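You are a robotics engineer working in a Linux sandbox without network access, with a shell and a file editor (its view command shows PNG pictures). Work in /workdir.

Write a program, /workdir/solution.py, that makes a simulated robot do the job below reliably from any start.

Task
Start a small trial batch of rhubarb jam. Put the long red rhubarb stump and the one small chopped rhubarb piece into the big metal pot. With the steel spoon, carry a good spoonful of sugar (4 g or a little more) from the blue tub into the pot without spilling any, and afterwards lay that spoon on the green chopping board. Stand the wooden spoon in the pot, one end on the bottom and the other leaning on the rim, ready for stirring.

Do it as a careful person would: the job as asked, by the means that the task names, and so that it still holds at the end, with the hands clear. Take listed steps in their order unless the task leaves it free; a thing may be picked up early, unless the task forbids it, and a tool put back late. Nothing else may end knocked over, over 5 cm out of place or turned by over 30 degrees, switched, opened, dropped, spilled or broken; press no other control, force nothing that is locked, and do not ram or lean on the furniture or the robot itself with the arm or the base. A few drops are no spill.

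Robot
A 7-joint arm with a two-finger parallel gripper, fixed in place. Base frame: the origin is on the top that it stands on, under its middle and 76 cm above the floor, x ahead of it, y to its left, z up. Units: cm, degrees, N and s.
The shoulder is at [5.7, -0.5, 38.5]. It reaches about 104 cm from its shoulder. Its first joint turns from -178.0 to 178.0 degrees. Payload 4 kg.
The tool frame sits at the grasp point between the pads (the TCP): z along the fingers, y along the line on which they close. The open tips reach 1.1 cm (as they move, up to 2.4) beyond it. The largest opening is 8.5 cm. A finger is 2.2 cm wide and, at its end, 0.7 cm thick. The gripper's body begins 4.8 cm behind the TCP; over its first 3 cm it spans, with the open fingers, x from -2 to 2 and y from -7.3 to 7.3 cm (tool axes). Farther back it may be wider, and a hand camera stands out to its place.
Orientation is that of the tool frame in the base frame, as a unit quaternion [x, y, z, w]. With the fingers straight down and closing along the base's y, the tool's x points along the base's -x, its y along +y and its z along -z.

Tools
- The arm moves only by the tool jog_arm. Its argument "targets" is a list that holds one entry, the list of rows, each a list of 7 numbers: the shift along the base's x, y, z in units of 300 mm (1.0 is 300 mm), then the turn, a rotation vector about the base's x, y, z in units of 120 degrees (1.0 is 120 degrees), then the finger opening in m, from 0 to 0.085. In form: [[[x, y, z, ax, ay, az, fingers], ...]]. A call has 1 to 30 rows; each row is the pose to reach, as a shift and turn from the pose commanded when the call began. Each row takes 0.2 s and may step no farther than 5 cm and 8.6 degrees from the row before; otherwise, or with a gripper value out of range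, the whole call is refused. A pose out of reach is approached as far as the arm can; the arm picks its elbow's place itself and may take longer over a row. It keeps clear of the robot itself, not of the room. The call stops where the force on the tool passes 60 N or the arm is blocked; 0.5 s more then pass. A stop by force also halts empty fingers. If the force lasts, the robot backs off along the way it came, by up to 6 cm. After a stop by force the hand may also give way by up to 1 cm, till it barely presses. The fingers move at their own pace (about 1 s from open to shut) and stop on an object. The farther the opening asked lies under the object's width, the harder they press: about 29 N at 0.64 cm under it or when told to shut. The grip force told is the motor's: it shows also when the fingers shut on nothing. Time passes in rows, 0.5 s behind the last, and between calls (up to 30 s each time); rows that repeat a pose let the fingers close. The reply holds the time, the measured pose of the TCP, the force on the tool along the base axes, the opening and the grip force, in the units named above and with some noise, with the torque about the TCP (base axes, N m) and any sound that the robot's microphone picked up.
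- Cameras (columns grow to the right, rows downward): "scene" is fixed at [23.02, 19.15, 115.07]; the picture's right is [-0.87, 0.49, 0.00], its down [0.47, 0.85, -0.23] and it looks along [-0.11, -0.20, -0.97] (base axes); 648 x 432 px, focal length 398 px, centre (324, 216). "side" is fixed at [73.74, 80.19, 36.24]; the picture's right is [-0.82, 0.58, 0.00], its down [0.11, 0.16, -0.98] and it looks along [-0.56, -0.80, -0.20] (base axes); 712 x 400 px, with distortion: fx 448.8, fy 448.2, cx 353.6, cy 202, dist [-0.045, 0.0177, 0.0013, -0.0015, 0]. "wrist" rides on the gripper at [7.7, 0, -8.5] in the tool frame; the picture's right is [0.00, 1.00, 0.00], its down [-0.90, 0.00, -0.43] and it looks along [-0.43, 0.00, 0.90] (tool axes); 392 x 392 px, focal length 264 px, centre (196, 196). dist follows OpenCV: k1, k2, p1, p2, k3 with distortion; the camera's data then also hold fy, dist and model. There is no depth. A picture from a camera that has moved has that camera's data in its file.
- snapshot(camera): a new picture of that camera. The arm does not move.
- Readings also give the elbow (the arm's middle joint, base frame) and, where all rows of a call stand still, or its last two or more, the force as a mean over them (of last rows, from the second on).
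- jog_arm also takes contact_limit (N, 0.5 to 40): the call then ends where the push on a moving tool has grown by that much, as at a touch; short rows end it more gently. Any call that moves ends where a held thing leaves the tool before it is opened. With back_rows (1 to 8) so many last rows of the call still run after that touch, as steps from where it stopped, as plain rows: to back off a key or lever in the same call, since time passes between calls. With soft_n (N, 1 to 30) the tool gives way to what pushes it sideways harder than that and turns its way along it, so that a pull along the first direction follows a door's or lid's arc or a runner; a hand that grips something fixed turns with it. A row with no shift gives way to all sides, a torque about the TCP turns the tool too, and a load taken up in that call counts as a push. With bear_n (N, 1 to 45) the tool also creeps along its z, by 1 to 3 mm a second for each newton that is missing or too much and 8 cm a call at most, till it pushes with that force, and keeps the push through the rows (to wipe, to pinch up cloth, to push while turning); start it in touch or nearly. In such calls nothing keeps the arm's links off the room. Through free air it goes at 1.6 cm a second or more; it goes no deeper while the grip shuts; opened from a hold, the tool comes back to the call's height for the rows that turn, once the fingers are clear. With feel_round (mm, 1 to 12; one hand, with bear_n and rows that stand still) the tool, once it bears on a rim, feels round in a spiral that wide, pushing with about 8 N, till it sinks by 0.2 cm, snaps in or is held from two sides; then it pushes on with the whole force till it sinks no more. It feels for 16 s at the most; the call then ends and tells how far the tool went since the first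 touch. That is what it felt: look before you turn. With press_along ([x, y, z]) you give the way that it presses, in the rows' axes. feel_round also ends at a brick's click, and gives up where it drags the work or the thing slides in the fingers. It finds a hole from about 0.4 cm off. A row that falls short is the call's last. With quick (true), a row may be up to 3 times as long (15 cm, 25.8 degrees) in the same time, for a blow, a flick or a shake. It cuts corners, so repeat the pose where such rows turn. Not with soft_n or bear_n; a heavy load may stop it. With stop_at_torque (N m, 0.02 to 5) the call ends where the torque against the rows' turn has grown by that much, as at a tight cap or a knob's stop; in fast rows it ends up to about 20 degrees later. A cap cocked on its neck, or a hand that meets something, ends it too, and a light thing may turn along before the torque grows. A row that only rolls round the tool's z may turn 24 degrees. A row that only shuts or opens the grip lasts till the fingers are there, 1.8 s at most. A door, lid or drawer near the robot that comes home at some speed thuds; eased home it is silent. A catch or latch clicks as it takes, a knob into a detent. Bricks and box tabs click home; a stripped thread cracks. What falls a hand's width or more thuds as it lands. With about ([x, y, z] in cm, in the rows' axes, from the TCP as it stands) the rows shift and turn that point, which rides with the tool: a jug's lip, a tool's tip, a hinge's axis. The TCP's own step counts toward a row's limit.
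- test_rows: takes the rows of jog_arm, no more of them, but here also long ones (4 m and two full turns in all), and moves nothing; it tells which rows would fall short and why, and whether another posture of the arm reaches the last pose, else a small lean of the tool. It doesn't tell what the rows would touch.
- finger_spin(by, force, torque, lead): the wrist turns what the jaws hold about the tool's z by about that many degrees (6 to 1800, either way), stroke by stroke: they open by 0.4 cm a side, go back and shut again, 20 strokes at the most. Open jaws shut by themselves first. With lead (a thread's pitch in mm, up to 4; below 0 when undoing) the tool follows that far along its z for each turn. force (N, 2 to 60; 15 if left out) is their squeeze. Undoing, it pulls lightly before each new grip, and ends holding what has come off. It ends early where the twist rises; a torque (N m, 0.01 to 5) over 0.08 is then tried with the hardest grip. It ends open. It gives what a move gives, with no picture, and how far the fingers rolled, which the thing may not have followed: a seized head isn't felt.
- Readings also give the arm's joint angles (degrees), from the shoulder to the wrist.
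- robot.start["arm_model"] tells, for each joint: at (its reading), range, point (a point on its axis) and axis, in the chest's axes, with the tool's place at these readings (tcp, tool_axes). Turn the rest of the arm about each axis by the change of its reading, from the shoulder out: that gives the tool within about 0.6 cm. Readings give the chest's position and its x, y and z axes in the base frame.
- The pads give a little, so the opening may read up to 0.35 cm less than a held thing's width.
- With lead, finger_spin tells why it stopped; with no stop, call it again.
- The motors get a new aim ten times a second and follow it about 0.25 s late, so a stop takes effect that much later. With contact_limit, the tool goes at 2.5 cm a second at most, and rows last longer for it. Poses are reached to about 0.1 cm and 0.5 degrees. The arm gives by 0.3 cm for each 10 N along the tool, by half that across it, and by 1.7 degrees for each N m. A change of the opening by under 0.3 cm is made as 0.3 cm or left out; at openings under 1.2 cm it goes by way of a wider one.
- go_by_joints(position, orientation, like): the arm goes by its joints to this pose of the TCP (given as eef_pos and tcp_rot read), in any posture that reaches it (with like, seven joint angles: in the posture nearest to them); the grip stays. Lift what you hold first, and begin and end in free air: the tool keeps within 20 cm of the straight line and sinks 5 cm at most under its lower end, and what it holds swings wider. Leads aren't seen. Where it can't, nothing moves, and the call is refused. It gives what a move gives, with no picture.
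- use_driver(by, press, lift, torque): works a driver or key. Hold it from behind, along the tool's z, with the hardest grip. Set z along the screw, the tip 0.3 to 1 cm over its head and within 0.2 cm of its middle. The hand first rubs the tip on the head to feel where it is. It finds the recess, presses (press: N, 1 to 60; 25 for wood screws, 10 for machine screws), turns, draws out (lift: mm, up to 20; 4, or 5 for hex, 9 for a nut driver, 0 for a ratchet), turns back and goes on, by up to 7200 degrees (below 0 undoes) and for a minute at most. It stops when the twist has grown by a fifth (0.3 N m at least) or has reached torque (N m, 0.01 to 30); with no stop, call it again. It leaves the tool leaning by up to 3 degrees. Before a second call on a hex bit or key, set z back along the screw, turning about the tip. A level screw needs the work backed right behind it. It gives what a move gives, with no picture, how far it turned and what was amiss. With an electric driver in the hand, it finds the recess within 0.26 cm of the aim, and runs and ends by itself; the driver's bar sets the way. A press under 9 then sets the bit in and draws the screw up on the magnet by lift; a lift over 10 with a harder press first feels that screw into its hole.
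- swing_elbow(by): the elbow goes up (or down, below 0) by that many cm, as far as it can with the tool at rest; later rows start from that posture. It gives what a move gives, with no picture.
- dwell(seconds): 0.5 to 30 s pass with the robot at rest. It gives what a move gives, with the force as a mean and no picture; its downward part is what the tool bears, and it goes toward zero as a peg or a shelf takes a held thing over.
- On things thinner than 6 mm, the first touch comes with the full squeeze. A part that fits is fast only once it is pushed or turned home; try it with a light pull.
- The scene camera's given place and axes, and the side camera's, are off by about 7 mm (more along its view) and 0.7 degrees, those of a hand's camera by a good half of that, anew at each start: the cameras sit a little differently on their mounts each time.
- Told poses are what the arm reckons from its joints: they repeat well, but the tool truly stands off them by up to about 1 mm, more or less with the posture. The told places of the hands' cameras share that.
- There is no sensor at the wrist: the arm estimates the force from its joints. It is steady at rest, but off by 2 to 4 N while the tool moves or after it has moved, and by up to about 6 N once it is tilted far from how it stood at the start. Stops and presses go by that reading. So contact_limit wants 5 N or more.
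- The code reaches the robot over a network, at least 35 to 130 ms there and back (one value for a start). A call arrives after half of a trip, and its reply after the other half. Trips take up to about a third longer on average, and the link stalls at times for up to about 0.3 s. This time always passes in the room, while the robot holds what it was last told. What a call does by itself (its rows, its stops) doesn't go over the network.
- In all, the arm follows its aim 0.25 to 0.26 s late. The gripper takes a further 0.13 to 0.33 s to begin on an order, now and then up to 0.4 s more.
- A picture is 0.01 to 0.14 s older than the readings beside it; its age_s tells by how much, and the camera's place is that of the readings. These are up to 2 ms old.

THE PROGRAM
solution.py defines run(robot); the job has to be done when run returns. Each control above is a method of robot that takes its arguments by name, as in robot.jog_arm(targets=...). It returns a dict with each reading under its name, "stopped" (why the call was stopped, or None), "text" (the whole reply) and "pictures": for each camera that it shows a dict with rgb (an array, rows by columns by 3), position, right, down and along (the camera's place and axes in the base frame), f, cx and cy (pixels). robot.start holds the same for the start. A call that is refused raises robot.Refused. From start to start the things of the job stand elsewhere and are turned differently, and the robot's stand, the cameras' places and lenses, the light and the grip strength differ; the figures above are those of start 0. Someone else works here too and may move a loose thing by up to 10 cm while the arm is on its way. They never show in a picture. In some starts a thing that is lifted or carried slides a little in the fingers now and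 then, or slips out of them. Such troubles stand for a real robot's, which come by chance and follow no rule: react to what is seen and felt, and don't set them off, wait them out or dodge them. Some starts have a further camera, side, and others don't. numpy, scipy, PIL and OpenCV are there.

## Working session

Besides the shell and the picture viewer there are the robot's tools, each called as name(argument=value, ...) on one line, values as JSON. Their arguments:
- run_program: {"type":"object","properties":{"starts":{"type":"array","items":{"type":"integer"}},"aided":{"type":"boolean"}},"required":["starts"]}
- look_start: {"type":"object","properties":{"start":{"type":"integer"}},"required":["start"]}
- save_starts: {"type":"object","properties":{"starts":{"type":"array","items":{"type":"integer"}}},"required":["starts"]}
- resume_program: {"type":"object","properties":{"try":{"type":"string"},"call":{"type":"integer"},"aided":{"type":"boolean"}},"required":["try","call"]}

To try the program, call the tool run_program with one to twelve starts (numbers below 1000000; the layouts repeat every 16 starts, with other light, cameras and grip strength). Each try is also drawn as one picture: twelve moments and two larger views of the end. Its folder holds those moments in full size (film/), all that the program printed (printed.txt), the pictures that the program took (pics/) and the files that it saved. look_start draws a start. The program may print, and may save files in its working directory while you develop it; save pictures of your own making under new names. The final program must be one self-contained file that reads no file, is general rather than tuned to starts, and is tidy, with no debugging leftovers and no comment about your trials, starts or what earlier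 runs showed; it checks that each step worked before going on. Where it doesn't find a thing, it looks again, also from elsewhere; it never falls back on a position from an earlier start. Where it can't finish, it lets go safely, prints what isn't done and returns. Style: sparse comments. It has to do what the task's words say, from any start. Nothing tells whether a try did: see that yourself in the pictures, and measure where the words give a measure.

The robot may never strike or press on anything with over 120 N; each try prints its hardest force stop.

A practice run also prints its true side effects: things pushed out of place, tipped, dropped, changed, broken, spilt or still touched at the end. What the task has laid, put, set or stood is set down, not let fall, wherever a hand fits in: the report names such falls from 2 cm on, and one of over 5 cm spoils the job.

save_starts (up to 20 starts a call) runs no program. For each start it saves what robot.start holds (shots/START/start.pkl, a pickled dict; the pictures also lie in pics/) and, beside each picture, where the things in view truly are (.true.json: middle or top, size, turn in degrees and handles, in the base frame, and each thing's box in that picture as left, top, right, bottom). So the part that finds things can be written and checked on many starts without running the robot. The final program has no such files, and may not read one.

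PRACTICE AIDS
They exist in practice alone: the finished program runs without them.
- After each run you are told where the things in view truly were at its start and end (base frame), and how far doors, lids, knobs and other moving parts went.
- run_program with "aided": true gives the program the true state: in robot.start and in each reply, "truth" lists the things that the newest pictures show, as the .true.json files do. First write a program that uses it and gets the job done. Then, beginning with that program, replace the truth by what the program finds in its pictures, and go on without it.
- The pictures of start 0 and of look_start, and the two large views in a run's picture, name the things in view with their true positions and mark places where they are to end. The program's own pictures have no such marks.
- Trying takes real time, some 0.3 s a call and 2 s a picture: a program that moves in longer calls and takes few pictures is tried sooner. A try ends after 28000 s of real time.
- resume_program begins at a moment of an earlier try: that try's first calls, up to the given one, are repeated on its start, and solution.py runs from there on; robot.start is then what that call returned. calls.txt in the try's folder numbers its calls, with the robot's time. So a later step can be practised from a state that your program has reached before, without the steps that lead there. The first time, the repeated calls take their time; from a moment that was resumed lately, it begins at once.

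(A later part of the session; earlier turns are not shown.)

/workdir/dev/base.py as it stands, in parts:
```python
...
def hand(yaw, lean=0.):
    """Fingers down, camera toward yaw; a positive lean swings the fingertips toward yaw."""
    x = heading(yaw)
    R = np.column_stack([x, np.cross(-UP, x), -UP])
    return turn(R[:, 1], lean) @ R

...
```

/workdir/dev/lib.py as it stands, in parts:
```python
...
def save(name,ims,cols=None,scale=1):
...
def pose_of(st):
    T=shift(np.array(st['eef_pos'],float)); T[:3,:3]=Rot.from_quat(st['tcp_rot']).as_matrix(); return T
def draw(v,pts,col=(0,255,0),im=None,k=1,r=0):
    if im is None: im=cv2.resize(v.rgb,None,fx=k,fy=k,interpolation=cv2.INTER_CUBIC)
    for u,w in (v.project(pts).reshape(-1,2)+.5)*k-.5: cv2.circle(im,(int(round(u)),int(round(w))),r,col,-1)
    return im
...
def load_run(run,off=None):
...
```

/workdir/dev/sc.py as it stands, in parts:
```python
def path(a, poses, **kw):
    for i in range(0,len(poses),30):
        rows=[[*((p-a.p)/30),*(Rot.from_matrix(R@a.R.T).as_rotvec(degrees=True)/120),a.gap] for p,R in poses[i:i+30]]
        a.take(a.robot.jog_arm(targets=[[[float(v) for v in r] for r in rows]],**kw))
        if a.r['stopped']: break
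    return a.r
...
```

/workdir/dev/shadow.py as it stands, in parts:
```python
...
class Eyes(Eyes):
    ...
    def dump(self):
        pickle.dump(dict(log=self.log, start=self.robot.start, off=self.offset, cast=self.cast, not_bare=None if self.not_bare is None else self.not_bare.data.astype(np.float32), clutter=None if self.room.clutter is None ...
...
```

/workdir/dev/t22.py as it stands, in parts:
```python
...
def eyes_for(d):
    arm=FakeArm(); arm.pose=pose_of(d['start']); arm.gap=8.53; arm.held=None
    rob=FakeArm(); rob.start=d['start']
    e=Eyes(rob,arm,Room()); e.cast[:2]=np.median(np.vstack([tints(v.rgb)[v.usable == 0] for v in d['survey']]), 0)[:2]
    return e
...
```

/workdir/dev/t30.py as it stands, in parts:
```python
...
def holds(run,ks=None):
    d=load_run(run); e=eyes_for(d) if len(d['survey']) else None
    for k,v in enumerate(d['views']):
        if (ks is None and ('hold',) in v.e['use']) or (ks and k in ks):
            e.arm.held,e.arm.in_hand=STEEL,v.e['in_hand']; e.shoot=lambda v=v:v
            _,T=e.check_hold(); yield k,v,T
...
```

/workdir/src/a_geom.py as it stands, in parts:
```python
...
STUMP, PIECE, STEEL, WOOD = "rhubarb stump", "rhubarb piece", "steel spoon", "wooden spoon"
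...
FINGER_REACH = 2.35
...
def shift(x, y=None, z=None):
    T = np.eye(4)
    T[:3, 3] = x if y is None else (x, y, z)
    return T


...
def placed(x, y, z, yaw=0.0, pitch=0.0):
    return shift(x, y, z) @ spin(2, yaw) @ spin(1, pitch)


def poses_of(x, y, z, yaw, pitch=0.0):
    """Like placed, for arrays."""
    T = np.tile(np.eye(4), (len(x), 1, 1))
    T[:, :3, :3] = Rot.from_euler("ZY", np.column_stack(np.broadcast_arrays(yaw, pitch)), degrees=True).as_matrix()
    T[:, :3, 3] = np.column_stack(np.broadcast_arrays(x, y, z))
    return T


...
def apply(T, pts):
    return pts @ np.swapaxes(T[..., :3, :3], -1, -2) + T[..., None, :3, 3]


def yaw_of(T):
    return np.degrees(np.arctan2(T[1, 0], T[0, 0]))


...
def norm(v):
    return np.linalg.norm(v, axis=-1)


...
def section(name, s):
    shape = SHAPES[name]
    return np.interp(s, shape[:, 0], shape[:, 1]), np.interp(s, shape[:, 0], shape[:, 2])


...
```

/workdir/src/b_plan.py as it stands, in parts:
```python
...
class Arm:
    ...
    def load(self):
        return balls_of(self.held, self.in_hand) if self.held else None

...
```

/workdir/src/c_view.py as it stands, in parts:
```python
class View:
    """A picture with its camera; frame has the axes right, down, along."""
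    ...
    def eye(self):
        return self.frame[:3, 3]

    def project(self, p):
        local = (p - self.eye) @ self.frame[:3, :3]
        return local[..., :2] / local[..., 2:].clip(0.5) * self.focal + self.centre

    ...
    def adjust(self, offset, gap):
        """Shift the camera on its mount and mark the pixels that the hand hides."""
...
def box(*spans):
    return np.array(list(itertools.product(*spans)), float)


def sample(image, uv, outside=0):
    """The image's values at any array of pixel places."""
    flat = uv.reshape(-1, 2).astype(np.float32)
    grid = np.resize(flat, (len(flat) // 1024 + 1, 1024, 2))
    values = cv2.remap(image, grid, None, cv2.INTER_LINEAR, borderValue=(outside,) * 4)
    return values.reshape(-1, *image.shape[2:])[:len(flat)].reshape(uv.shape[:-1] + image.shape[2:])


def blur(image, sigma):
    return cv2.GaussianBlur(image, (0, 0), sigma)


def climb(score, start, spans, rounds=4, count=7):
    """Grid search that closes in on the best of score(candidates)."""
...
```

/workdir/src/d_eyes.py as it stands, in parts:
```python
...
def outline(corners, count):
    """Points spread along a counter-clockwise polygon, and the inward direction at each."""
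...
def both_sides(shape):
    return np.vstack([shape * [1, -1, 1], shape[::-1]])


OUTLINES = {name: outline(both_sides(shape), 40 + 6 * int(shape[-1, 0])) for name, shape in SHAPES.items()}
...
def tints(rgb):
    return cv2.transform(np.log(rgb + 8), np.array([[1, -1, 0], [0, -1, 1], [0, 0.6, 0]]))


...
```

```bash
cd /workdir && cat > dev/holds.py <<'EOF'
exec(open('dev/t22.py').read().rsplit('if __name__',1)[0])
def true_hold(t):
    """poses that agree with the truth entry, best first"""
    p,r=np.meshgrid(np.arange(-30,30,.1),np.arange(0,95,.25)); P,R=np.radians(p),np.radians(r)
    ext=18.9*abs(np.sin(P))+3.9*abs(np.cos(P)*np.sin(R))+1.8*abs(np.cos(P)*np.cos(R))
    tilt=np.degrees(np.arccos(np.cos(P)*np.cos(R)))
    dz=2.6*np.sin(P)-0.06*np.cos(P)*np.cos(R)
    c=((ext-np.diff(t['foot_top_z']))/.05)**2+((tilt-t['tilt'])/.3)**2+((dz-(t['handles'][0][2]-t['centre'][2]))/.05)**2
    k=np.unravel_index(c.argmin(),c.shape); return p[k],r[k]
out=[]
for run in sorted(os.listdir('runs')):
    f=f'runs/{run}/log.pkl'
    if run<'015' or not os.path.exists(f) or run[:3] in('017','018','019','020'): continue
    d=load_run(run); e=eyes_for(d); first=None
    M=np.linalg.inv(pose_of(d['start']))@View(d['start']['pictures']['wrist'],None).frame
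    for k,v in enumerate(d['views']):
        t=[t for t in v.e['truth'] if t['name']=='spoon']
        if v.e['held']!=STEEL: first=None; continue
        if first is None: first=v.e['in_hand']
        if not t or t[0]['tilt']>30: continue
        t=t[0]; p,r=true_hold(t)
        v=View(v.e['view'],None); v.hand=v.frame@np.linalg.inv(M); v.adjust(d['off'],d['log'][k]['gap'])
        G=placed(*t['centre'],t['yaw'],p)@shift(0,0,-.9)
        E=np.linalg.inv(v.hand@first)@G
        lean=np.degrees(np.arcsin(np.linalg.inv(first)[0,2]))
        out.append(dict(lab=f'{run[9:]}#{k}',view=v,cast=e.cast.copy(),first=first,G=G,roll=r,gap=d['log'][k]['gap'],lean=lean))
        print(out[-1]['lab'].ljust(6),f"lean {lean:4.0f} gap {out[-1]['gap']:.2f} moved",E[:3,3],f'pitch {np.degrees(np.arcsin(-E[2,0])):5.1f} yaw {yaw_of(E):4.1f} |roll| {r:4.1f} drift {norm(v.hand[:3,3]-d["log"][k]["pose"][:3,3]):.2f}')
pickle.dump([{**o,'view':o['view'].__dict__} for o in out],open('/tmp/holds.pkl','wb'))
EOF
python dev/holds.py
```

```text
1#36   lean  -15 gap 0.68 moved [-0.12 -0.03 -0.03] pitch   0.3 yaw  0.1 |roll|  1.0 drift 0.10
1#39   lean   39 gap 0.92 moved [-0.03 -0.03 -0.1 ] pitch   0.0 yaw -0.0 |roll|  0.0 drift 0.05
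1#40   lean   39 gap 0.92 moved [-0.07 -0.09 -0.05] pitch  -0.1 yaw -0.2 |roll|  1.0 drift 0.14
1#41   lean   39 gap 0.92 moved [-0.08 -0.08 -0.05] pitch  -0.2 yaw -0.3 |roll|  1.0 drift 0.15
1#42   lean   39 gap 0.92 moved [-0.08 -0.04 -0.09] pitch   0.2 yaw -0.1 |roll|  1.0 drift 0.13
1#43   lean   39 gap 0.92 moved [-0.1  -0.06 -0.11] pitch   0.2 yaw -0.1 |roll|  0.8 drift 0.13
1#44   lean   39 gap 0.92 moved [-0.1  -0.02 -0.1 ] pitch   0.3 yaw -0.4 |roll|  2.0 drift 0.11
1#45   lean   39 gap 0.92 moved [-0.    0.03 -0.09] pitch   0.3 yaw  0.0 |roll|  2.0 drift 0.09
12#31  lean   35 gap 0.92 moved [-0.02  0.05  0.01] pitch  -0.1 yaw  0.0 |roll|  0.8 drift 0.03
12#32  lean   35 gap 0.88 moved [-0.43  0.21 -0.23] pitch   2.3 yaw -0.2 |roll|  3.2 drift 0.14
12#33  lean   35 gap 0.88 moved [-0.42  0.21 -0.23] pitch   2.3 yaw -0.2 |roll|  3.2 drift 0.14
12#34  lean   35 gap 0.80 moved [-1.3   0.17 -0.57] pitch   4.0 yaw -0.2 |roll|  3.0 drift 0.13
12#35  lean   35 gap 0.80 moved [-1.35  0.1  -0.55] pitch   4.5 yaw  0.1 |roll|  0.2 drift 0.14
12#36  lean   35 gap 0.76 moved [-1.61  0.13 -0.55] pitch   2.7 yaw -0.4 |roll|  2.8 drift 0.12
12#37  lean   35 gap 0.76 moved [-1.74 -0.02 -0.63] pitch   3.6 yaw  0.2 |roll|  0.0 drift 0.03
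4#36   lean   40 gap 0.93 moved [-0.04  0.03  0.01] pitch  -0.1 yaw  0.1 |roll|  0.0 drift 0.05
4#37   lean   40 gap 0.93 moved [ 0.06 -0.09 -0.03] pitch   0.3 yaw -0.2 |roll|  0.0 drift 0.11
4#38   lean   40 gap 0.93 moved [ 0.04 -0.09 -0.04] pitch   0.6 yaw -0.1 |roll|  0.0 drift 0.10
4#39   lean   40 gap 0.93 moved [ 0.12 -0.09 -0.03] pitch   0.1 yaw -0.7 |roll|  0.8 drift 0.08
4#40   lean   40 gap 0.93 moved [ 0.03 -0.07 -0.07] pitch   0.2 yaw -0.7 |roll|  0.0 drift 0.11
4#41   lean   40 gap 0.93 moved [ 0.14 -0.07 -0.02] pitch   0.4 yaw -0.7 |roll|  0.8 drift 0.06
4#42   lean   40 gap 0.93 moved [-0.01  0.05 -0.05] pitch   0.2 yaw  0.3 |roll|  1.0 drift 0.03
28#36  lean   40 gap 0.92 moved [ 0.07  0.01 -0.05] pitch   0.1 yaw  0.5 |roll|  5.0 drift 0.06
28#37  lean   40 gap 0.92 moved [ 0.05 -0.09 -0.01] pitch   0.2 yaw  1.1 |roll|  5.0 drift 0.14
28#38  lean   40 gap 0.92 moved [ 0.04 -0.09  0.  ] pitch   0.3 yaw  1.1 |roll|  5.0 drift 0.14
28#39  lean   40 gap 0.92 moved [-0.01 -0.05 -0.06] pitch  -0.0 yaw  1.0 |roll|  5.0 drift 0.17
28#40  lean   40 gap 0.92 moved [ 0.05 -0.01 -0.06] pitch  -0.0 yaw  0.8 |roll|  4.8 drift 0.13
28#41  lean   40 gap 0.92 moved [ 0.02 -0.03 -0.06] pitch   0.2 yaw  1.0 |roll|  4.8 drift 0.19
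28#42  lean   40 gap 0.92 moved [ 0.08  0.   -0.04] pitch   0.3 yaw  1.1 |roll|  5.0 drift 0.13
28#43  lean   40 gap 0.92 moved [ 0.07 -0.   -0.03] pitch   0.0 yaw  1.1 |roll|  5.0 drift 0.14
32#36  lean   15 gap 0.87 moved [0.01 0.09 0.  ] pitch  -0.1 yaw -0.2 |roll|  0.0 drift 0.11
32#39  lean   40 gap 0.91 moved [ 0.09 -0.02  0.04] pitch   0.2 yaw  0.2 |roll|  2.0 drift 0.06
32#40  lean   40 gap 0.91 moved [ 0.09  0.01 -0.04] pitch   0.5 yaw -0.1 |roll|  2.0 drift 0.04
32#41  lean   40 gap 0.91 moved [ 0.16 -0.04 -0.02] pitch   0.7 yaw -0.1 |roll|  2.0 drift 0.06
32#42  lean   40 gap 0.91 moved [ 0.1   0.04 -0.07] pitch   1.4 yaw  0.1 |roll|  2.5 drift 0.06
32#43  lean   40 gap 0.91 moved [ 0.09 -0.06 -0.14] pitch   1.8 yaw -0.0 |roll|  1.8 drift 0.04
32#44  lean   40 gap 0.91 moved [ 0.08 -0.04 -0.16] pitch   1.8 yaw  0.1 |roll|  1.8 drift 0.05
32#45  lean   40 gap 0.91 moved [ 0.13 -0.05 -0.07] pitch   1.8 yaw -0.5 |roll|  2.0 drift 0.07
32#46  lean   40 gap 0.91 moved [ 0.06 -0.02 -0.06] pitch   1.8 yaw -0.5 |roll|  2.0 drift 0.06
49#36  lean  -16 gap 0.68 moved [-0.12 -0.04  0.01] pitch   0.1 yaw  0.2 |roll|  0.0 drift 0.12
49#39  lean   40 gap 0.92 moved [ 0.22  0.04 -0.01] pitch  -0.2 yaw -0.3 |roll|  2.0 drift 0.02
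49#40  lean   40 gap 0.88 moved [-0.21 -0.08 -0.26] pitch   1.7 yaw -0.1 |roll|  2.5 drift 0.15
49#41  lean   40 gap 0.88 moved [-0.23 -0.06 -0.26] pitch   1.7 yaw -0.1 |roll|  2.5 drift 0.16
49#42  lean   40 gap 0.88 moved [-0.22 -0.06 -0.16] pitch   2.0 yaw -0.0 |roll|  2.0 drift 0.14
49#43  lean   40 gap 0.88 moved [-0.12 -0.04 -0.15] pitch   1.8 yaw -0.1 |roll|  2.5 drift 0.11
49#44  lean   40 gap 0.83 moved [-0.93 -0.02 -0.37] pitch   3.6 yaw  0.0 |roll|  1.8 drift 0.10
49#45  lean   40 gap 0.77 moved [-1.58  0.03 -0.66] pitch   5.9 yaw  0.5 |roll|  1.2 drift 0.09
49#46  lean   40 gap 0.77 moved [-1.66  0.04 -0.65] pitch   5.9 yaw  0.5 |roll|  1.2 drift 0.07
50#36  lean   15 gap 0.72 moved [ 0.34  0.01 -0.06] pitch  -0.0 yaw -0.8 |roll|  1.0 drift 0.08
50#39  lean   40 gap 0.92 moved [ 0.16  0.07 -0.03] pitch   0.0 yaw  0.2 |roll|  2.0 drift 0.04
50#40  lean   40 gap 0.92 moved [ 0.03 -0.13 -0.02] pitch   0.2 yaw -0.2 |roll|  3.0 drift 0.08
50#41  lean   40 gap 0.92 moved [ 0.02 -0.12 -0.01] pitch   0.2 yaw -0.2 |roll|  3.0 drift 0.07
50#42  lean   40 gap 0.92 moved [ 0.08 -0.15 -0.04] pitch   0.2 yaw -0.0 |roll|  3.0 drift 0.10
50#43  lean   40 gap 0.92 moved [ 0.05 -0.18  0.04] pitch   0.0 yaw -0.0 |roll|  3.0 drift 0.09
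50#44  lean   40 gap 0.92 moved [ 0.1  -0.15 -0.03] pitch   0.1 yaw -0.0 |roll|  3.0 drift 0.10
50#45  lean   40 gap 0.92 moved [ 0.01  0.06 -0.06] pitch   0.2 yaw  0.2 |roll|  3.0 drift 0.11
50#46  lean   40 gap 0.92 moved [ 0.04  0.04 -0.05] pitch   0.2 yaw  0.2 |roll|  3.0 drift 0.10
51#36  lean   15 gap 0.88 moved [ 0.26  0.1  -0.05] pitch   0.0 yaw -0.1 |roll|  0.0 drift 0.11
51#39  lean   40 gap 0.92 moved [-0.01 -0.05  0.02] pitch  -0.1 yaw -0.4 |roll|  0.0 drift 0.05
51#40  lean   40 gap 0.92 moved [-0.07 -0.03 -0.06] pitch  -0.1 yaw -0.2 |roll|  0.0 drift 0.06
51#41  lean   40 gap 0.92 moved [-0.06 -0.05 -0.06] pitch  -0.1 yaw -0.2 |roll|  0.0 drift 0.08
51#42  lean   40 gap 0.92 moved [-0.14 -0.02  0.03] pitch   0.1 yaw  0.0 |roll|  0.0 drift 0.07
51#43  lean   40 gap 0.92 moved [-0.15 -0.04  0.02] pitch  -0.2 yaw  0.1 |roll|  1.2 drift 0.08
51#44  lean   40 gap 0.92 moved [-0.09 -0.05  0.  ] pitch  -0.2 yaw -0.0 |roll|  2.2 drift 0.08
51#45  lean   40 gap 0.92 moved [-0.09 -0.11 -0.03] pitch   0.2 yaw  0.2 |roll|  0.2 drift 0.07
51#46  lean   40 gap 0.92 moved [-0.07 -0.08 -0.03] pitch   0.2 yaw  0.2 |roll|  0.2 drift 0.05
52#36  lean   40 gap 0.92 moved [ 0.03  0.   -0.06] pitch  -0.4 yaw  0.4 |roll|  0.0 drift 0.08
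53#36  lean    0 gap 0.67 moved [-0.04 -0.17 -0.03] pitch   0.1 yaw -0.5 |roll|  2.0 drift 0.11
53#40  lean    0 gap 0.67 moved [-0.11 -0.21 -0.06] pitch   0.4 yaw -1.7 |roll| 12.0 drift 0.11
53#43  lean   40 gap 0.91 moved [-0.   -0.16  0.03] pitch   0.4 yaw -2.1 |roll| 14.0 drift 0.06
53#44  lean   40 gap 0.89 moved [ 0.07 -0.09 -0.01] pitch   0.2 yaw -3.0 |roll| 16.8 drift 0.05
53#45  lean   40 gap 0.89 moved [ 0.06 -0.08 -0.  ] pitch   0.2 yaw -3.0 |roll| 16.8 drift 0.06
53#46  lean   40 gap 0.89 moved [ 0.02 -0.18 -0.02] pitch   0.2 yaw -3.9 |roll| 20.2 drift 0.07
53#47  lean   40 gap 0.89 moved [ 0.1  -0.18 -0.01] pitch   0.3 yaw -5.0 |roll| 21.5 drift 0.07
54#36  lean   15 gap 0.73 moved [ 0.06  0.06 -0.08] pitch  -0.0 yaw -0.4 |roll|  2.0 drift 0.03
54#39  lean   40 gap 0.91 moved [-0.02 -0.03 -0.14] pitch   1.9 yaw -0.0 |roll|  2.2 drift 0.05
54#40  lean   40 gap 0.88 moved [-0.56 -0.02 -0.32] pitch   4.6 yaw  0.2 |roll|  2.8 drift 0.07
54#41  lean   40 gap 0.88 moved [-0.57  0.01 -0.3 ] pitch   4.8 yaw  0.1 |roll|  2.5 drift 0.07
54#42  lean   40 gap 0.84 moved [-0.87  0.03 -0.52] pitch   6.2 yaw  0.0 |roll|  2.8 drift 0.06
54#43  lean   40 gap 0.84 moved [-0.88  0.01 -0.48] pitch   6.0 yaw  0.1 |roll|  3.0 drift 0.06
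54#44  lean   40 gap 0.77 moved [-1.69 -0.02 -0.76] pitch   8.8 yaw -0.0 |roll|  2.8 drift 0.03
54#45  lean   40 gap 0.77 moved [-1.74 -0.07 -0.71] pitch   9.4 yaw -0.2 |roll|  1.5 drift 0.05
54#46  lean   40 gap 0.77 moved [-1.81 -0.04 -0.71] pitch   9.4 yaw -0.2 |roll|  1.5 drift 0.05
55#36  lean   15 gap 0.88 moved [ 0.23 -0.19  0.04] pitch  -0.2 yaw -0.6 |roll|  0.0 drift 0.13
55#39  lean   40 gap 0.91 moved [ 0.22  0.08 -0.07] pitch  -0.0 yaw  0.6 |roll|  3.8 drift 0.07
55#40  lean   40 gap 0.91 moved [ 0.2   0.17 -0.1 ] pitch   0.3 yaw -0.0 |roll|  3.0 drift 0.13
55#41  lean   40 gap 0.91 moved [ 0.2   0.16 -0.1 ] pitch   0.3 yaw -0.0 |roll|  3.0 drift 0.12
55#42  lean   40 gap 0.91 moved [ 0.18  0.18 -0.1 ] pitch   0.2 yaw  0.2 |roll|  4.0 drift 0.15
55#43  lean   40 gap 0.91 moved [ 0.15  0.26 -0.05] pitch   0.1 yaw -0.1 |roll|  4.0 drift 0.19
55#44  lean   40 gap 0.91 moved [ 0.1   0.22 -0.11] pitch   0.4 yaw -0.0 |roll|  4.0 drift 0.18
55#45  lean   40 gap 0.91 moved [ 0.16  0.21 -0.07] pitch   0.4 yaw  0.4 |roll|  4.0 drift 0.12
55#46  lean   40 gap 0.91 moved [ 0.18  0.13 -0.07] pitch   0.4 yaw  0.4 |roll|  4.0 drift 0.15
```

```bash
cd /workdir && cat > dev/t40.py <<'EOF'
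exec(open('dev/lib.py').read())
H=pickle.load(open('/tmp/holds.pkl','rb'))
for h in H:
    v=View.__new__(View); v.__dict__=h['view']; h['view']=v
if __name__=='__main__':
    ims=[]
    for h in H:
        if h['lab'] in ('4#38','51#41','32#36','49#36','50#36','54#46'):
            v=h['view']; im=draw(v,apply(h['G'],OUTLINES[STEEL][0]),(0,255,0),k=3,r=1); ims.append(im[60:900,430:750])
    save('pick',ims,6,.7)
EOF
python dev/t40.py
```

```text
(no output)
```

View /workdir/pics/pick.png

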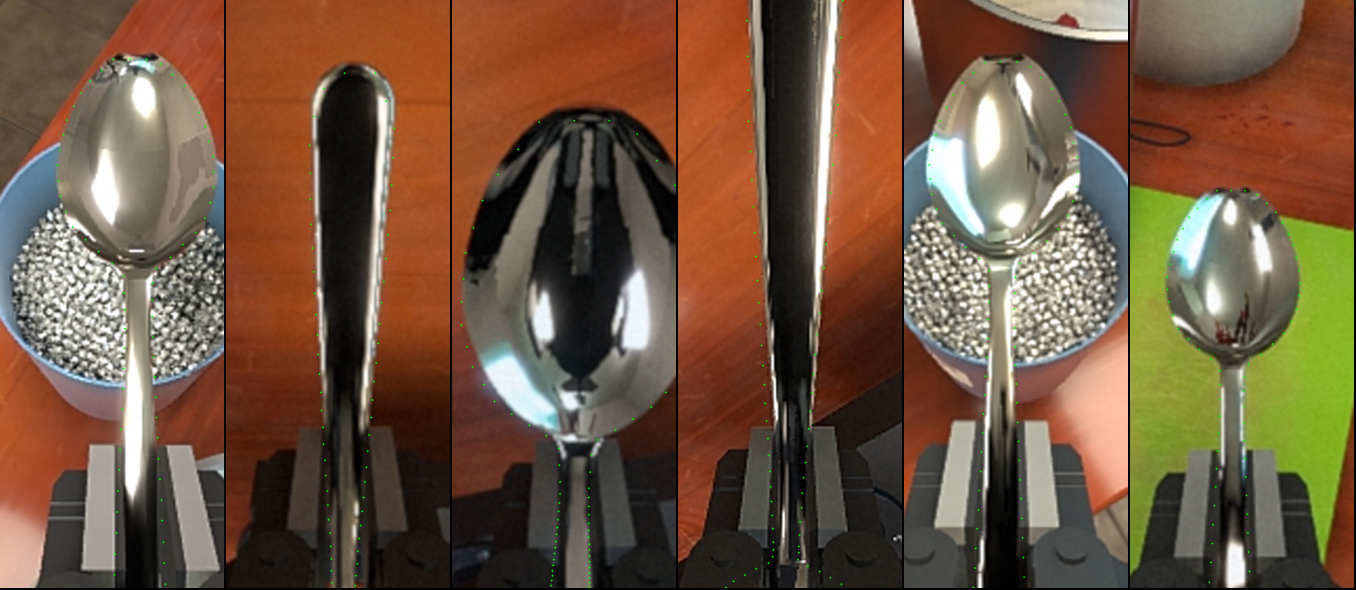

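```bash
cd /workdir && cat > dev/t41.py <<'EOF'
exec(open('dev/t40.py').read().rsplit('if __name__',1)[0])
def contrast(v,img,pts,inw,step):
    a,b=(sample(img,v.project(pts+k*inw),np.nan) for k in (step,-step))
    return np.nan_to_num(np.tanh(norm(a-b)/0.35))
def prep(v):
    img=blur(tints(v.rgb),0.6); img[v.usable==0]=np.nan; return img
items=[(h['view'],h['G']) for h in H if h['roll']<2.6 and h['lab'].split('#')[1] in ('36','39','41','44','46','33','38')]
for run in ('021_start49','021_start50','021_start51','021_start54','021_start55','016_start32'):
    d=load_run(run)
    for v in d['views'][30:]:
        if any(u[:2]==('find',STEEL) for u in v.e['use']) and v.hand[2,3]<10:
            t=[t for t in v.e['truth'] if t['name']=='spoon'][0]
            if t['tilt']<2: items.append((v,placed(*t['centre'],t['yaw'])@shift(0,0,-.9)))
items=[[v,prep(v),G] for v,G in items]; print(len(items))
shape=np.array([[-9.4,.35,.3],[-8.6,.66,.2],[-7,.68,.2],[-4.7,.6,.45],[-2,.48,.95],[.5,.36,1.45],[2.2,.3,1.75],[3.35,.33,1.55],[3.7,.75,1.55],[4.1,1.2,1.55],[4.6,1.56,1.55],[5.4,1.85,1.55],[6.3,1.93,1.5],[7.5,1.72,1.5],[8.5,1.32,1.5],[9.1,.85,1.5],[9.4,.45,1.5]])
def total(shape):
    P,I=outline(both_sides(shape),240)
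    return np.mean([contrast(v,img,apply(G,P),I@G[:3,:3].T,.06).mean() for v,img,G in items])
for it in range(4):
    P,I=outline(both_sides(shape),160)
    for item in items:
        v,img,G=item
        def sc(c):
            T=G@poses_of(c[:,0],c[:,1],0,c[:,2]); return contrast(v,img,apply(T,P),I@T[:,:3,:3].transpose(0,2,1),.06).mean(1)-(c**2)@[.1,.1,.003]
        c,_=climb(sc,(0,0,0),(.2,.2,1) if it==0 else (.05,.05,.3),3,5); item[2]=G@placed(c[0],c[1],0,c[2])
    best=total(shape); print(it,best)
    for st in (.12,.04):
      for k in range(len(shape)):
        for j in (1,2,0) if k in (0,7,8,9,15,16) else (1,2):
            for s in (st,-st):
                n=shape.copy(); n[k,j]+=s*(.5 if j==1 else 1); t=total(n)
                if t>best+1e-4: shape,best=n,t
print(best); print(shape)
EOF
python dev/t41.py
```

```text
43
0 0.47794995
1 0.5033738
2 0.5108833
3 0.5148997
0.5163756
[[-9.16  0.19  0.3 ]
 [-8.6   0.62  0.24]
 [-7.    0.62  0.2 ]
 [-4.7   0.58  0.33]
 [-2.    0.44  0.59]
 [ 0.5   0.3   1.13]
 [ 2.2   0.28  2.03]
 [ 3.35  0.35  1.55]
 [ 3.7   0.77  1.63]
 [ 4.1   1.26  1.47]
 [ 4.6   1.6   1.43]
 [ 5.4   1.89  1.55]
 [ 6.3   1.99  1.38]
 [ 7.5   1.72  1.62]
 [ 8.5   1.32  1.5 ]
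 [ 9.1   0.91  1.54]
 [ 9.4   0.51  1.5 ]]
```

```bash
cd /workdir && cat > dev/t42.py <<'EOF'
exec(open('dev/t40.py').read().rsplit('if __name__',1)[0])
shape=np.array([[-9.3,.3,.3],[-8.6,.64,.2],[-7,.65,.2],[-4.7,.59,.45],[-2,.46,.95],[.5,.33,1.45],[2.2,.29,1.75],[3.35,.34,1.55],[3.7,.77,1.55],[4.1,1.25,1.5],[4.6,1.6,1.5],[5.4,1.88,1.5],[6.3,1.97,1.5],[7.5,1.74,1.55],[8.5,1.32,1.55],[9.1,.9,1.55],[9.4,.5,1.55]])
P,I=outline(both_sides(shape),200); keep=P[:,0]>-1.5; P,I=P[keep],I[keep]
def estimate(v,first,gap,W):
    tip=np.linalg.inv(first)@shift(0,0,FINGER_REACH-0.9)
    s=tip[0,3]; pinch=placed(s,0,section(STEEL,s)[1],0,-11)
    def moved(c):
        a,b,pitch,roll,side=c.T
        turn=np.tile(np.eye(4),(len(c),1,1)); turn[:,:3,:3]=Rot.from_euler('YX',np.column_stack([pitch,roll]),degrees=True).as_matrix()
        return poses_of(a,side,b,0*a)@first@pinch@turn@np.linalg.inv(pinch)
    best=None
    for sig,step in ((1.5,.13),(.7,.07)):
        img=blur(tints(v.rgb),sig); img[v.usable==0]=np.nan
        def score(c):
            T=v.hand@moved(c); pts,inw=apply(T,P),I@T[:,:3,:3].transpose(0,2,1)
            a,b=(sample(img,v.project(pts+k*inw),np.nan) for k in (step,-step))
            val=np.nanmean(np.tanh(norm(a-b)/0.35),1)
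            return val-W[0]*(c[:,1])**2-W[1]*(c[:,2]+W[3]*c[:,0])**2-W[2]*c[:,3]**2
        if best is None:
            grid=box(np.arange(-3,1.6,.2),(-.4,0,.4),np.arange(-10,21,1.5),(-14,0,14),(-.15,.15))
            best,val=climb(score,grid[score(grid).argmax()],(.25,.3,2,8,.2),2,5)
        else: best,val=climb(score,best,(.15,.15,1.5,3,.08),2,5)
    return moved(best[None])[0],best,val
if __name__=='__main__':
  for W in eval(sys.argv[1]):
    E=[]
    for h in H:
        if h['lean']<25: continue
        v=h['view']; t=time.time(); T,c,val=estimate(v,h['first'],h['gap'],W); T=v.hand@T; G=h['G']
        tip=np.linalg.inv(G)@T@[9.4,0,1.5,1]-[9.4,0,1.5,1]; dp=np.degrees(np.arcsin(-T[2,0])-np.arcsin(-G[2,0])); roll=np.degrees(np.arcsin(T[2,1]))
        E.append([tip[0],tip[2],dp,abs(roll)-h['roll']])
        if len(sys.argv)>2: print(h['lab'].ljust(6),c,f'{val:.2f} err',np.array(E[-1]),f"roll {roll:.0f}/{h['roll']:.0f} {time.time()-t:.1f}s")
    E=np.array(E); print(W,'mean',E.mean(0),'sd',E.std(0),'max',abs(E).max(0),flush=True)
EOF
python dev/t42.py "[(0.05,0.0003,0.00002,2.5)]" v
```

```text
1#39   [ 0.05 -0.16  1.6  -2.2   0.19] 0.86 err [-0.03 -0.06  1.57  2.22] roll -2/0 0.4s
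1#40   [-0.15 -0.03 -0.25 -1.6   0.21] 0.61 err [-0.07 -0.   -0.11  0.68] roll -2/1 0.3s
1#41   [-0.15 -0.03 -0.55 -2.5   0.19] 0.62 err [-0.06  0.05 -0.4   1.56] roll -3/1 0.3s
1#42   [ 0.   -0.22  0.75 -1.9   0.19] 0.56 err [-0.06  0.15  0.56  0.86] roll -2/1 0.3s
1#43   [-0.17  0.11  0.   -1.6   0.19] 0.43 err [ 0.03 -0.05 -0.23  0.64] roll -1/1 0.3s
1#44   [-0.12  0.06  0.2  -1.    0.19] 0.46 err [ 0.04 -0.02 -0.11 -1.3 ] roll -1/2 0.3s
1#45   [ 0.   -0.09  1.15 -0.6   0.17] 0.91 err [-0.06 -0.03  0.89 -1.47] roll -1/2 0.4s
12#31  [ 0.    0.02 -0.5  -2.2  -0.13] 0.86 err [ 0.02  0.06 -0.4   1.29] roll -2/1 0.3s
12#32  [-0.4  -0.03  2.65 -1.8  -0.15] 0.61 err [ 0.04 -0.12  0.39 -1.61] roll -2/3 0.3s
12#33  [-0.45 -0.02  1.75 -1.8  -0.15] 0.61 err [ 0.    0.01 -0.52 -1.6 ] roll -2/3 0.3s
12#34  [-0.9  -0.07  7.1  -2.4  -0.19] 0.48 err [ 0.46 -0.59  3.11 -0.6 ] roll -2/3 0.3s
12#35  [-1.4  -0.2   2.9  -0.9  -0.15] 0.47 err [ 0.01  0.08 -1.6   0.83] roll -1/0 0.3s
12#36  [-1.77 -0.16  1.65 -0.6  -0.15] 0.60 err [ 0.03 -0.2  -1.09 -2.02] roll -1/3 0.3s
12#37  [-1.68 -0.28  2.35 -0.9  -0.15] 0.92 err [ 0.14  0.04 -1.24  0.87] roll -1/0 0.3s
4#36   [ 0.08 -0.14  0.4  -1.5   0.09] 0.86 err [0.01 0.06 0.45 1.46] roll -1/0 0.3s
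4#37   [ 0.03 -0.06  0.2  -0.6   0.11] 0.72 err [-0.09  0.1  -0.08  0.73] roll -1/0 0.4s
4#38   [-0.07 -0.06 -0.4  -1.8   0.11] 0.73 err [-0.16  0.21 -0.97  1.88] roll -2/0 0.4s
4#39   [-0.17  0.11 -2.15 -1.5   0.11] 0.63 err [-0.21  0.29 -2.26  0.53] roll -1/1 0.3s
4#40   [ -0.07   0.45   3.8  -12.8    0.09] 0.51 err [ 0.21 -0.99  3.28 13.12] roll -13/0 0.3s
4#41   [-0.08  0.04 -0.45 -1.5   0.09] 0.59 err [-0.19  0.09 -0.84  0.54] roll -1/1 0.3s
4#42   [ 0.03 -0.1   0.35 -0.6   0.09] 0.94 err [-0.04  0.11  0.16 -0.69] roll -0/1 0.3s
28#36  [0.   0.05 0.35 4.   0.15] 0.81 err [-0.04 -0.03  0.18 -0.7 ] roll 4/5 0.3s
28#37  [ 0.08 -0.12  0.25  4.3   0.16] 0.56 err [-0.08  0.14 -0.02 -0.65] roll 4/5 0.3s
28#38  [ 0.08 -0.12  0.25  4.    0.13] 0.56 err [-0.06  0.13 -0.03 -0.94] roll 4/5 0.3s
28#39  [ 0.12 -0.14  0.65  2.2   0.09] 0.55 err [ 0.02  0.12  0.64 -2.69] roll 2/5 0.3s
28#40  [0.03 0.03 0.9  5.5  0.17] 0.42 err [-0.   -0.12  0.87  0.28] roll 5/5 0.4s
28#41  [ 0.12  0.09  2.85 -0.8   0.05] 0.38 err [ 0.14 -0.46  2.6  -3.8 ] roll -1/5 0.3s
28#42  [ 0.08 -0.07  0.8   4.9   0.15] 0.88 err [-0.07  0.05  0.41 -0.19] roll 5/5 0.3s
28#43  [ 0.08 -0.07  0.8   4.    0.15] 0.88 err [-0.06 -0.02  0.75 -1.05] roll 4/5 0.3s
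32#39  [ 0.15 -0.06  1.   -0.9   0.13] 0.89 err [-0.01 -0.06  0.77 -1.14] roll -1/2 0.3s
32#40  [ 0.03  0.13  0.65 -0.9   0.13] 0.64 err [ 0.01 -0.08  0.11 -1.23] roll -1/2 0.3s
32#41  [0.   0.21 0.35 0.   0.15] 0.66 err [-0.04 -0.09 -0.39 -1.92] roll 0/2 0.4s
32#42  [ 0.06 -0.02  1.4   1.5   0.19] 0.64 err [-0.09  0.07  0.04 -1.11] roll 1/2 0.3s
32#43  [ 0.    0.09  0.8  -1.5   0.11] 0.56 err [-0.08  0.2  -0.96 -0.44] roll -1/2 0.3s
32#44  [ 0.    0.09  2.   -0.6   0.13] 0.58 err [-0.05 -0.02  0.24 -1.35] roll -0/2 0.3s
32#45  [ 0.14  0.    2.85 -0.6   0.11] 0.92 err [-0.05 -0.11  1.05 -1.57] roll -0/2 0.3s
32#46  [ 0.17 -0.07  3.15 -0.6   0.11] 0.91 err [-0.01 -0.1   1.38 -1.54] roll -0/2 0.3s
49#39  [0.05 0.05 0.15 0.9  0.09] 0.78 err [-0.14 -0.06  0.31 -1.14] roll 1/2 0.4s
49#40  [-0.17 -0.06  2.    1.9   0.07] 0.57 err [ 0.01  0.08  0.32 -0.66] roll 2/2 0.3s
49#41  [-0.15 -0.09  2.    1.6   0.06] 0.57 err [ 0.02  0.12  0.31 -0.95] roll 2/2 0.3s
49#42  [-0.07 -0.22  2.55  0.9   0.05] 0.51 err [-0.02  0.12  0.51 -1.08] roll 1/2 0.3s
49#43  [-0.2  -0.08  1.75  1.4   0.07] 0.45 err [-0.12  0.04 -0.1  -1.16] roll 1/2 0.3s
49#44  [-0.92 -0.06  2.85  2.7   0.09] 0.43 err [ 0.13 -0.13 -0.75  0.78] roll 3/2 0.3s
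49#45  [-1.65 -0.31  3.7   4.    0.11] 0.87 err [ 0.02  0.09 -2.25  2.28] roll 4/1 0.3s
49#46  [-1.65 -0.27  4.15  3.1   0.09] 0.87 err [ 0.13 -0.03 -1.78  1.42] roll 3/1 0.4s
50#39  [-0.04  0.    0.05 -0.6   0.15] 0.90 err [-0.19  0.    0.02 -1.13] roll -1/2 0.3s
50#40  [ 0.05 -0.02  0.5  -2.1   0.13] 0.69 err [-0.01 -0.01  0.33 -0.98] roll -2/3 0.3s
50#41  [ 0.03  0.01  0.35 -3.1   0.11] 0.70 err [ 0.01 -0.02  0.16 -0.  ] roll -3/3 0.3s
50#42  [-0.03  0.06 -0.1  -3.7   0.11] 0.70 err [-0.07  0.04 -0.35  0.36] roll -3/3 0.3s
50#43  [ -0.12   0.35   3.15 -12.4    0.11] 0.57 err [ 0.09 -0.96  2.86  9.39] roll -12/3 0.3s
50#44  [-0.09  0.09 -0.2  -2.5   0.15] 0.59 err [-0.13 -0.04 -0.33 -0.67] roll -2/3 0.4s
50#45  [ 0.03 -0.03  0.95 -1.5   0.17] 0.94 err [-0.01 -0.05  0.74 -1.24] roll -2/3 0.3s
50#46  [ 0.03 -0.03  0.95 -1.5   0.17] 0.94 err [-0.03 -0.06  0.76 -1.27] roll -2/3 0.3s
51#39  [-0.   -0.07 -0.35 -0.6   0.05] 0.77 err [-0.04  0.08 -0.22  0.24] roll -0/0 0.4s
51#40  [-0.1  -0.12 -1.35 -0.9   0.05] 0.67 err [-0.1   0.34 -1.28  1.06] roll -1/0 0.4s
51#41  [-0.15 -0.01 -1.7  -0.9   0.05] 0.66 err [-0.09  0.3  -1.63  1.06] roll -1/0 0.4s
51#42  [-0.05 -0.11 -0.9   0.3   0.05] 0.61 err [ 0.02  0.22 -1.    0.19] roll 0/0 0.5s
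51#43  [-0.05 -0.14  0.    0.    0.05] 0.50 err [ 0.03  0.02  0.2  -0.74] roll -1/1 0.4s
51#44  [-0.04 -0.06 -0.65  2.1   0.07] 0.55 err [ 0.02  0.1  -0.42 -0.41] roll 2/2 0.4s
51#45  [-0.04 -0.09 -0.35  1.8   0.05] 0.92 err [-0.01  0.16 -0.52  1.4 ] roll 2/0 0.4s
51#46  [-0.04 -0.09 -0.35  1.8   0.05] 0.92 err [-0.03  0.17 -0.54  1.44] roll 2/0 0.4s
52#36  [-0.05  0.01  0.25 -0.9  -0.05] 0.86 err [-0.05 -0.1   0.65  0.87] roll -1/0 0.4s
53#43  [  0.12   0.     1.   -14.     0.05] 0.87 err [ 0.09 -0.04  0.29 -0.2 ] roll -14/14 0.5s
53#44  [  0.11  -0.04   1.15 -19.6    0.09] 0.65 err [-0.01  0.    0.35  1.63] roll -18/17 0.4s
53#45  [  0.11  -0.04   1.15 -19.6    0.09] 0.64 err [-0.01  0.    0.36  1.64] roll -18/17 0.4s
53#46  [  0.11  -0.15   1.5  -23.8    0.11] 0.63 err [-0.04  0.07  0.43  2.05] roll -22/20 0.4s
53#47  [  0.08  -0.12   1.15 -26.2    0.11] 0.63 err [-0.12  0.15 -0.26  3.27] roll -25/22 0.4s
54#39  [-0.07  0.    3.    2.7   0.07] 0.87 err [-0.06 -0.18  1.08  0.54] roll 3/2 0.4s
54#40  [-0.55 -0.03  4.5   0.9   0.03] 0.62 err [ 0.04 -0.14 -0.07 -1.51] roll 1/3 0.4s
54#41  [-0.55 -0.03  4.35 -0.    0.01] 0.62 err [ 0.05 -0.09 -0.47 -2.39] roll 0/2 0.4s
54#42  [-1.04  0.07  4.05  1.6   0.05] 0.56 err [ 0.01  0.01 -2.13 -1.49] roll 1/3 0.4s
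54#43  [-0.8  -0.18  6.3   1.2   0.03] 0.44 err [ 0.05 -0.13  0.31 -1.56] roll 1/3 0.4s
54#44  [-1.93  0.29  9.85 -9.2  -0.01] 0.38 err [ 0.37 -1.11  0.94  6.05] roll -9/3 0.5s
54#45  [-1.77 -0.18  7.35  1.5   0.05] 0.87 err [ 0.15 -0.15 -2.09  0.02] roll 2/2 0.4s
54#46  [-1.75 -0.21  7.35  1.5   0.05] 0.87 err [ 0.21 -0.11 -2.08  0.02] roll 2/2 0.4s
55#39  [ 0.1  -0.06  0.75  1.5  -0.11] 0.88 err [-0.18  0.02  0.78 -2.31] roll 1/4 0.4s
55#40  [ 0.05  0.02  0.25  0.6  -0.13] 0.65 err [-0.16  0.11 -0.04 -2.62] roll 0/3 0.5s
55#41  [ 0.05  0.02  0.25  0.6  -0.13] 0.65 err [-0.16  0.11 -0.05 -2.61] roll 0/3 0.4s
55#42  [ 0.05  0.05  0.3  -0.9  -0.21] 0.60 err [-0.12  0.07  0.07 -3.09] roll -1/4 0.4s
55#43  [-0.05  0.1  -0.15  2.1  -0.11] 0.51 err [-0.13 -0.01 -0.28 -1.91] roll 2/4 0.4s
55#44  [ 0.    0.12  0.6   3.   -0.11] 0.49 err [-0.03 -0.03  0.17 -1.33] roll 3/4 0.4s
55#45  [ 0.03  0.01  0.8   3.3  -0.11] 0.92 err [-0.14 -0.02  0.43 -0.78] roll 3/4 0.4s
55#46  [ 0.03  0.01  0.8   3.3  -0.11] 0.92 err [-0.15 -0.02  0.42 -0.77] roll 3/4 0.4s
(0.05, 0.0003, 2e-05, 2.5) mean [-0.02 -0.03  0.03 -0.  ] sd [0.11 0.24 1.06 2.36] max [ 0.46  1.11  3.28 13.12]
```

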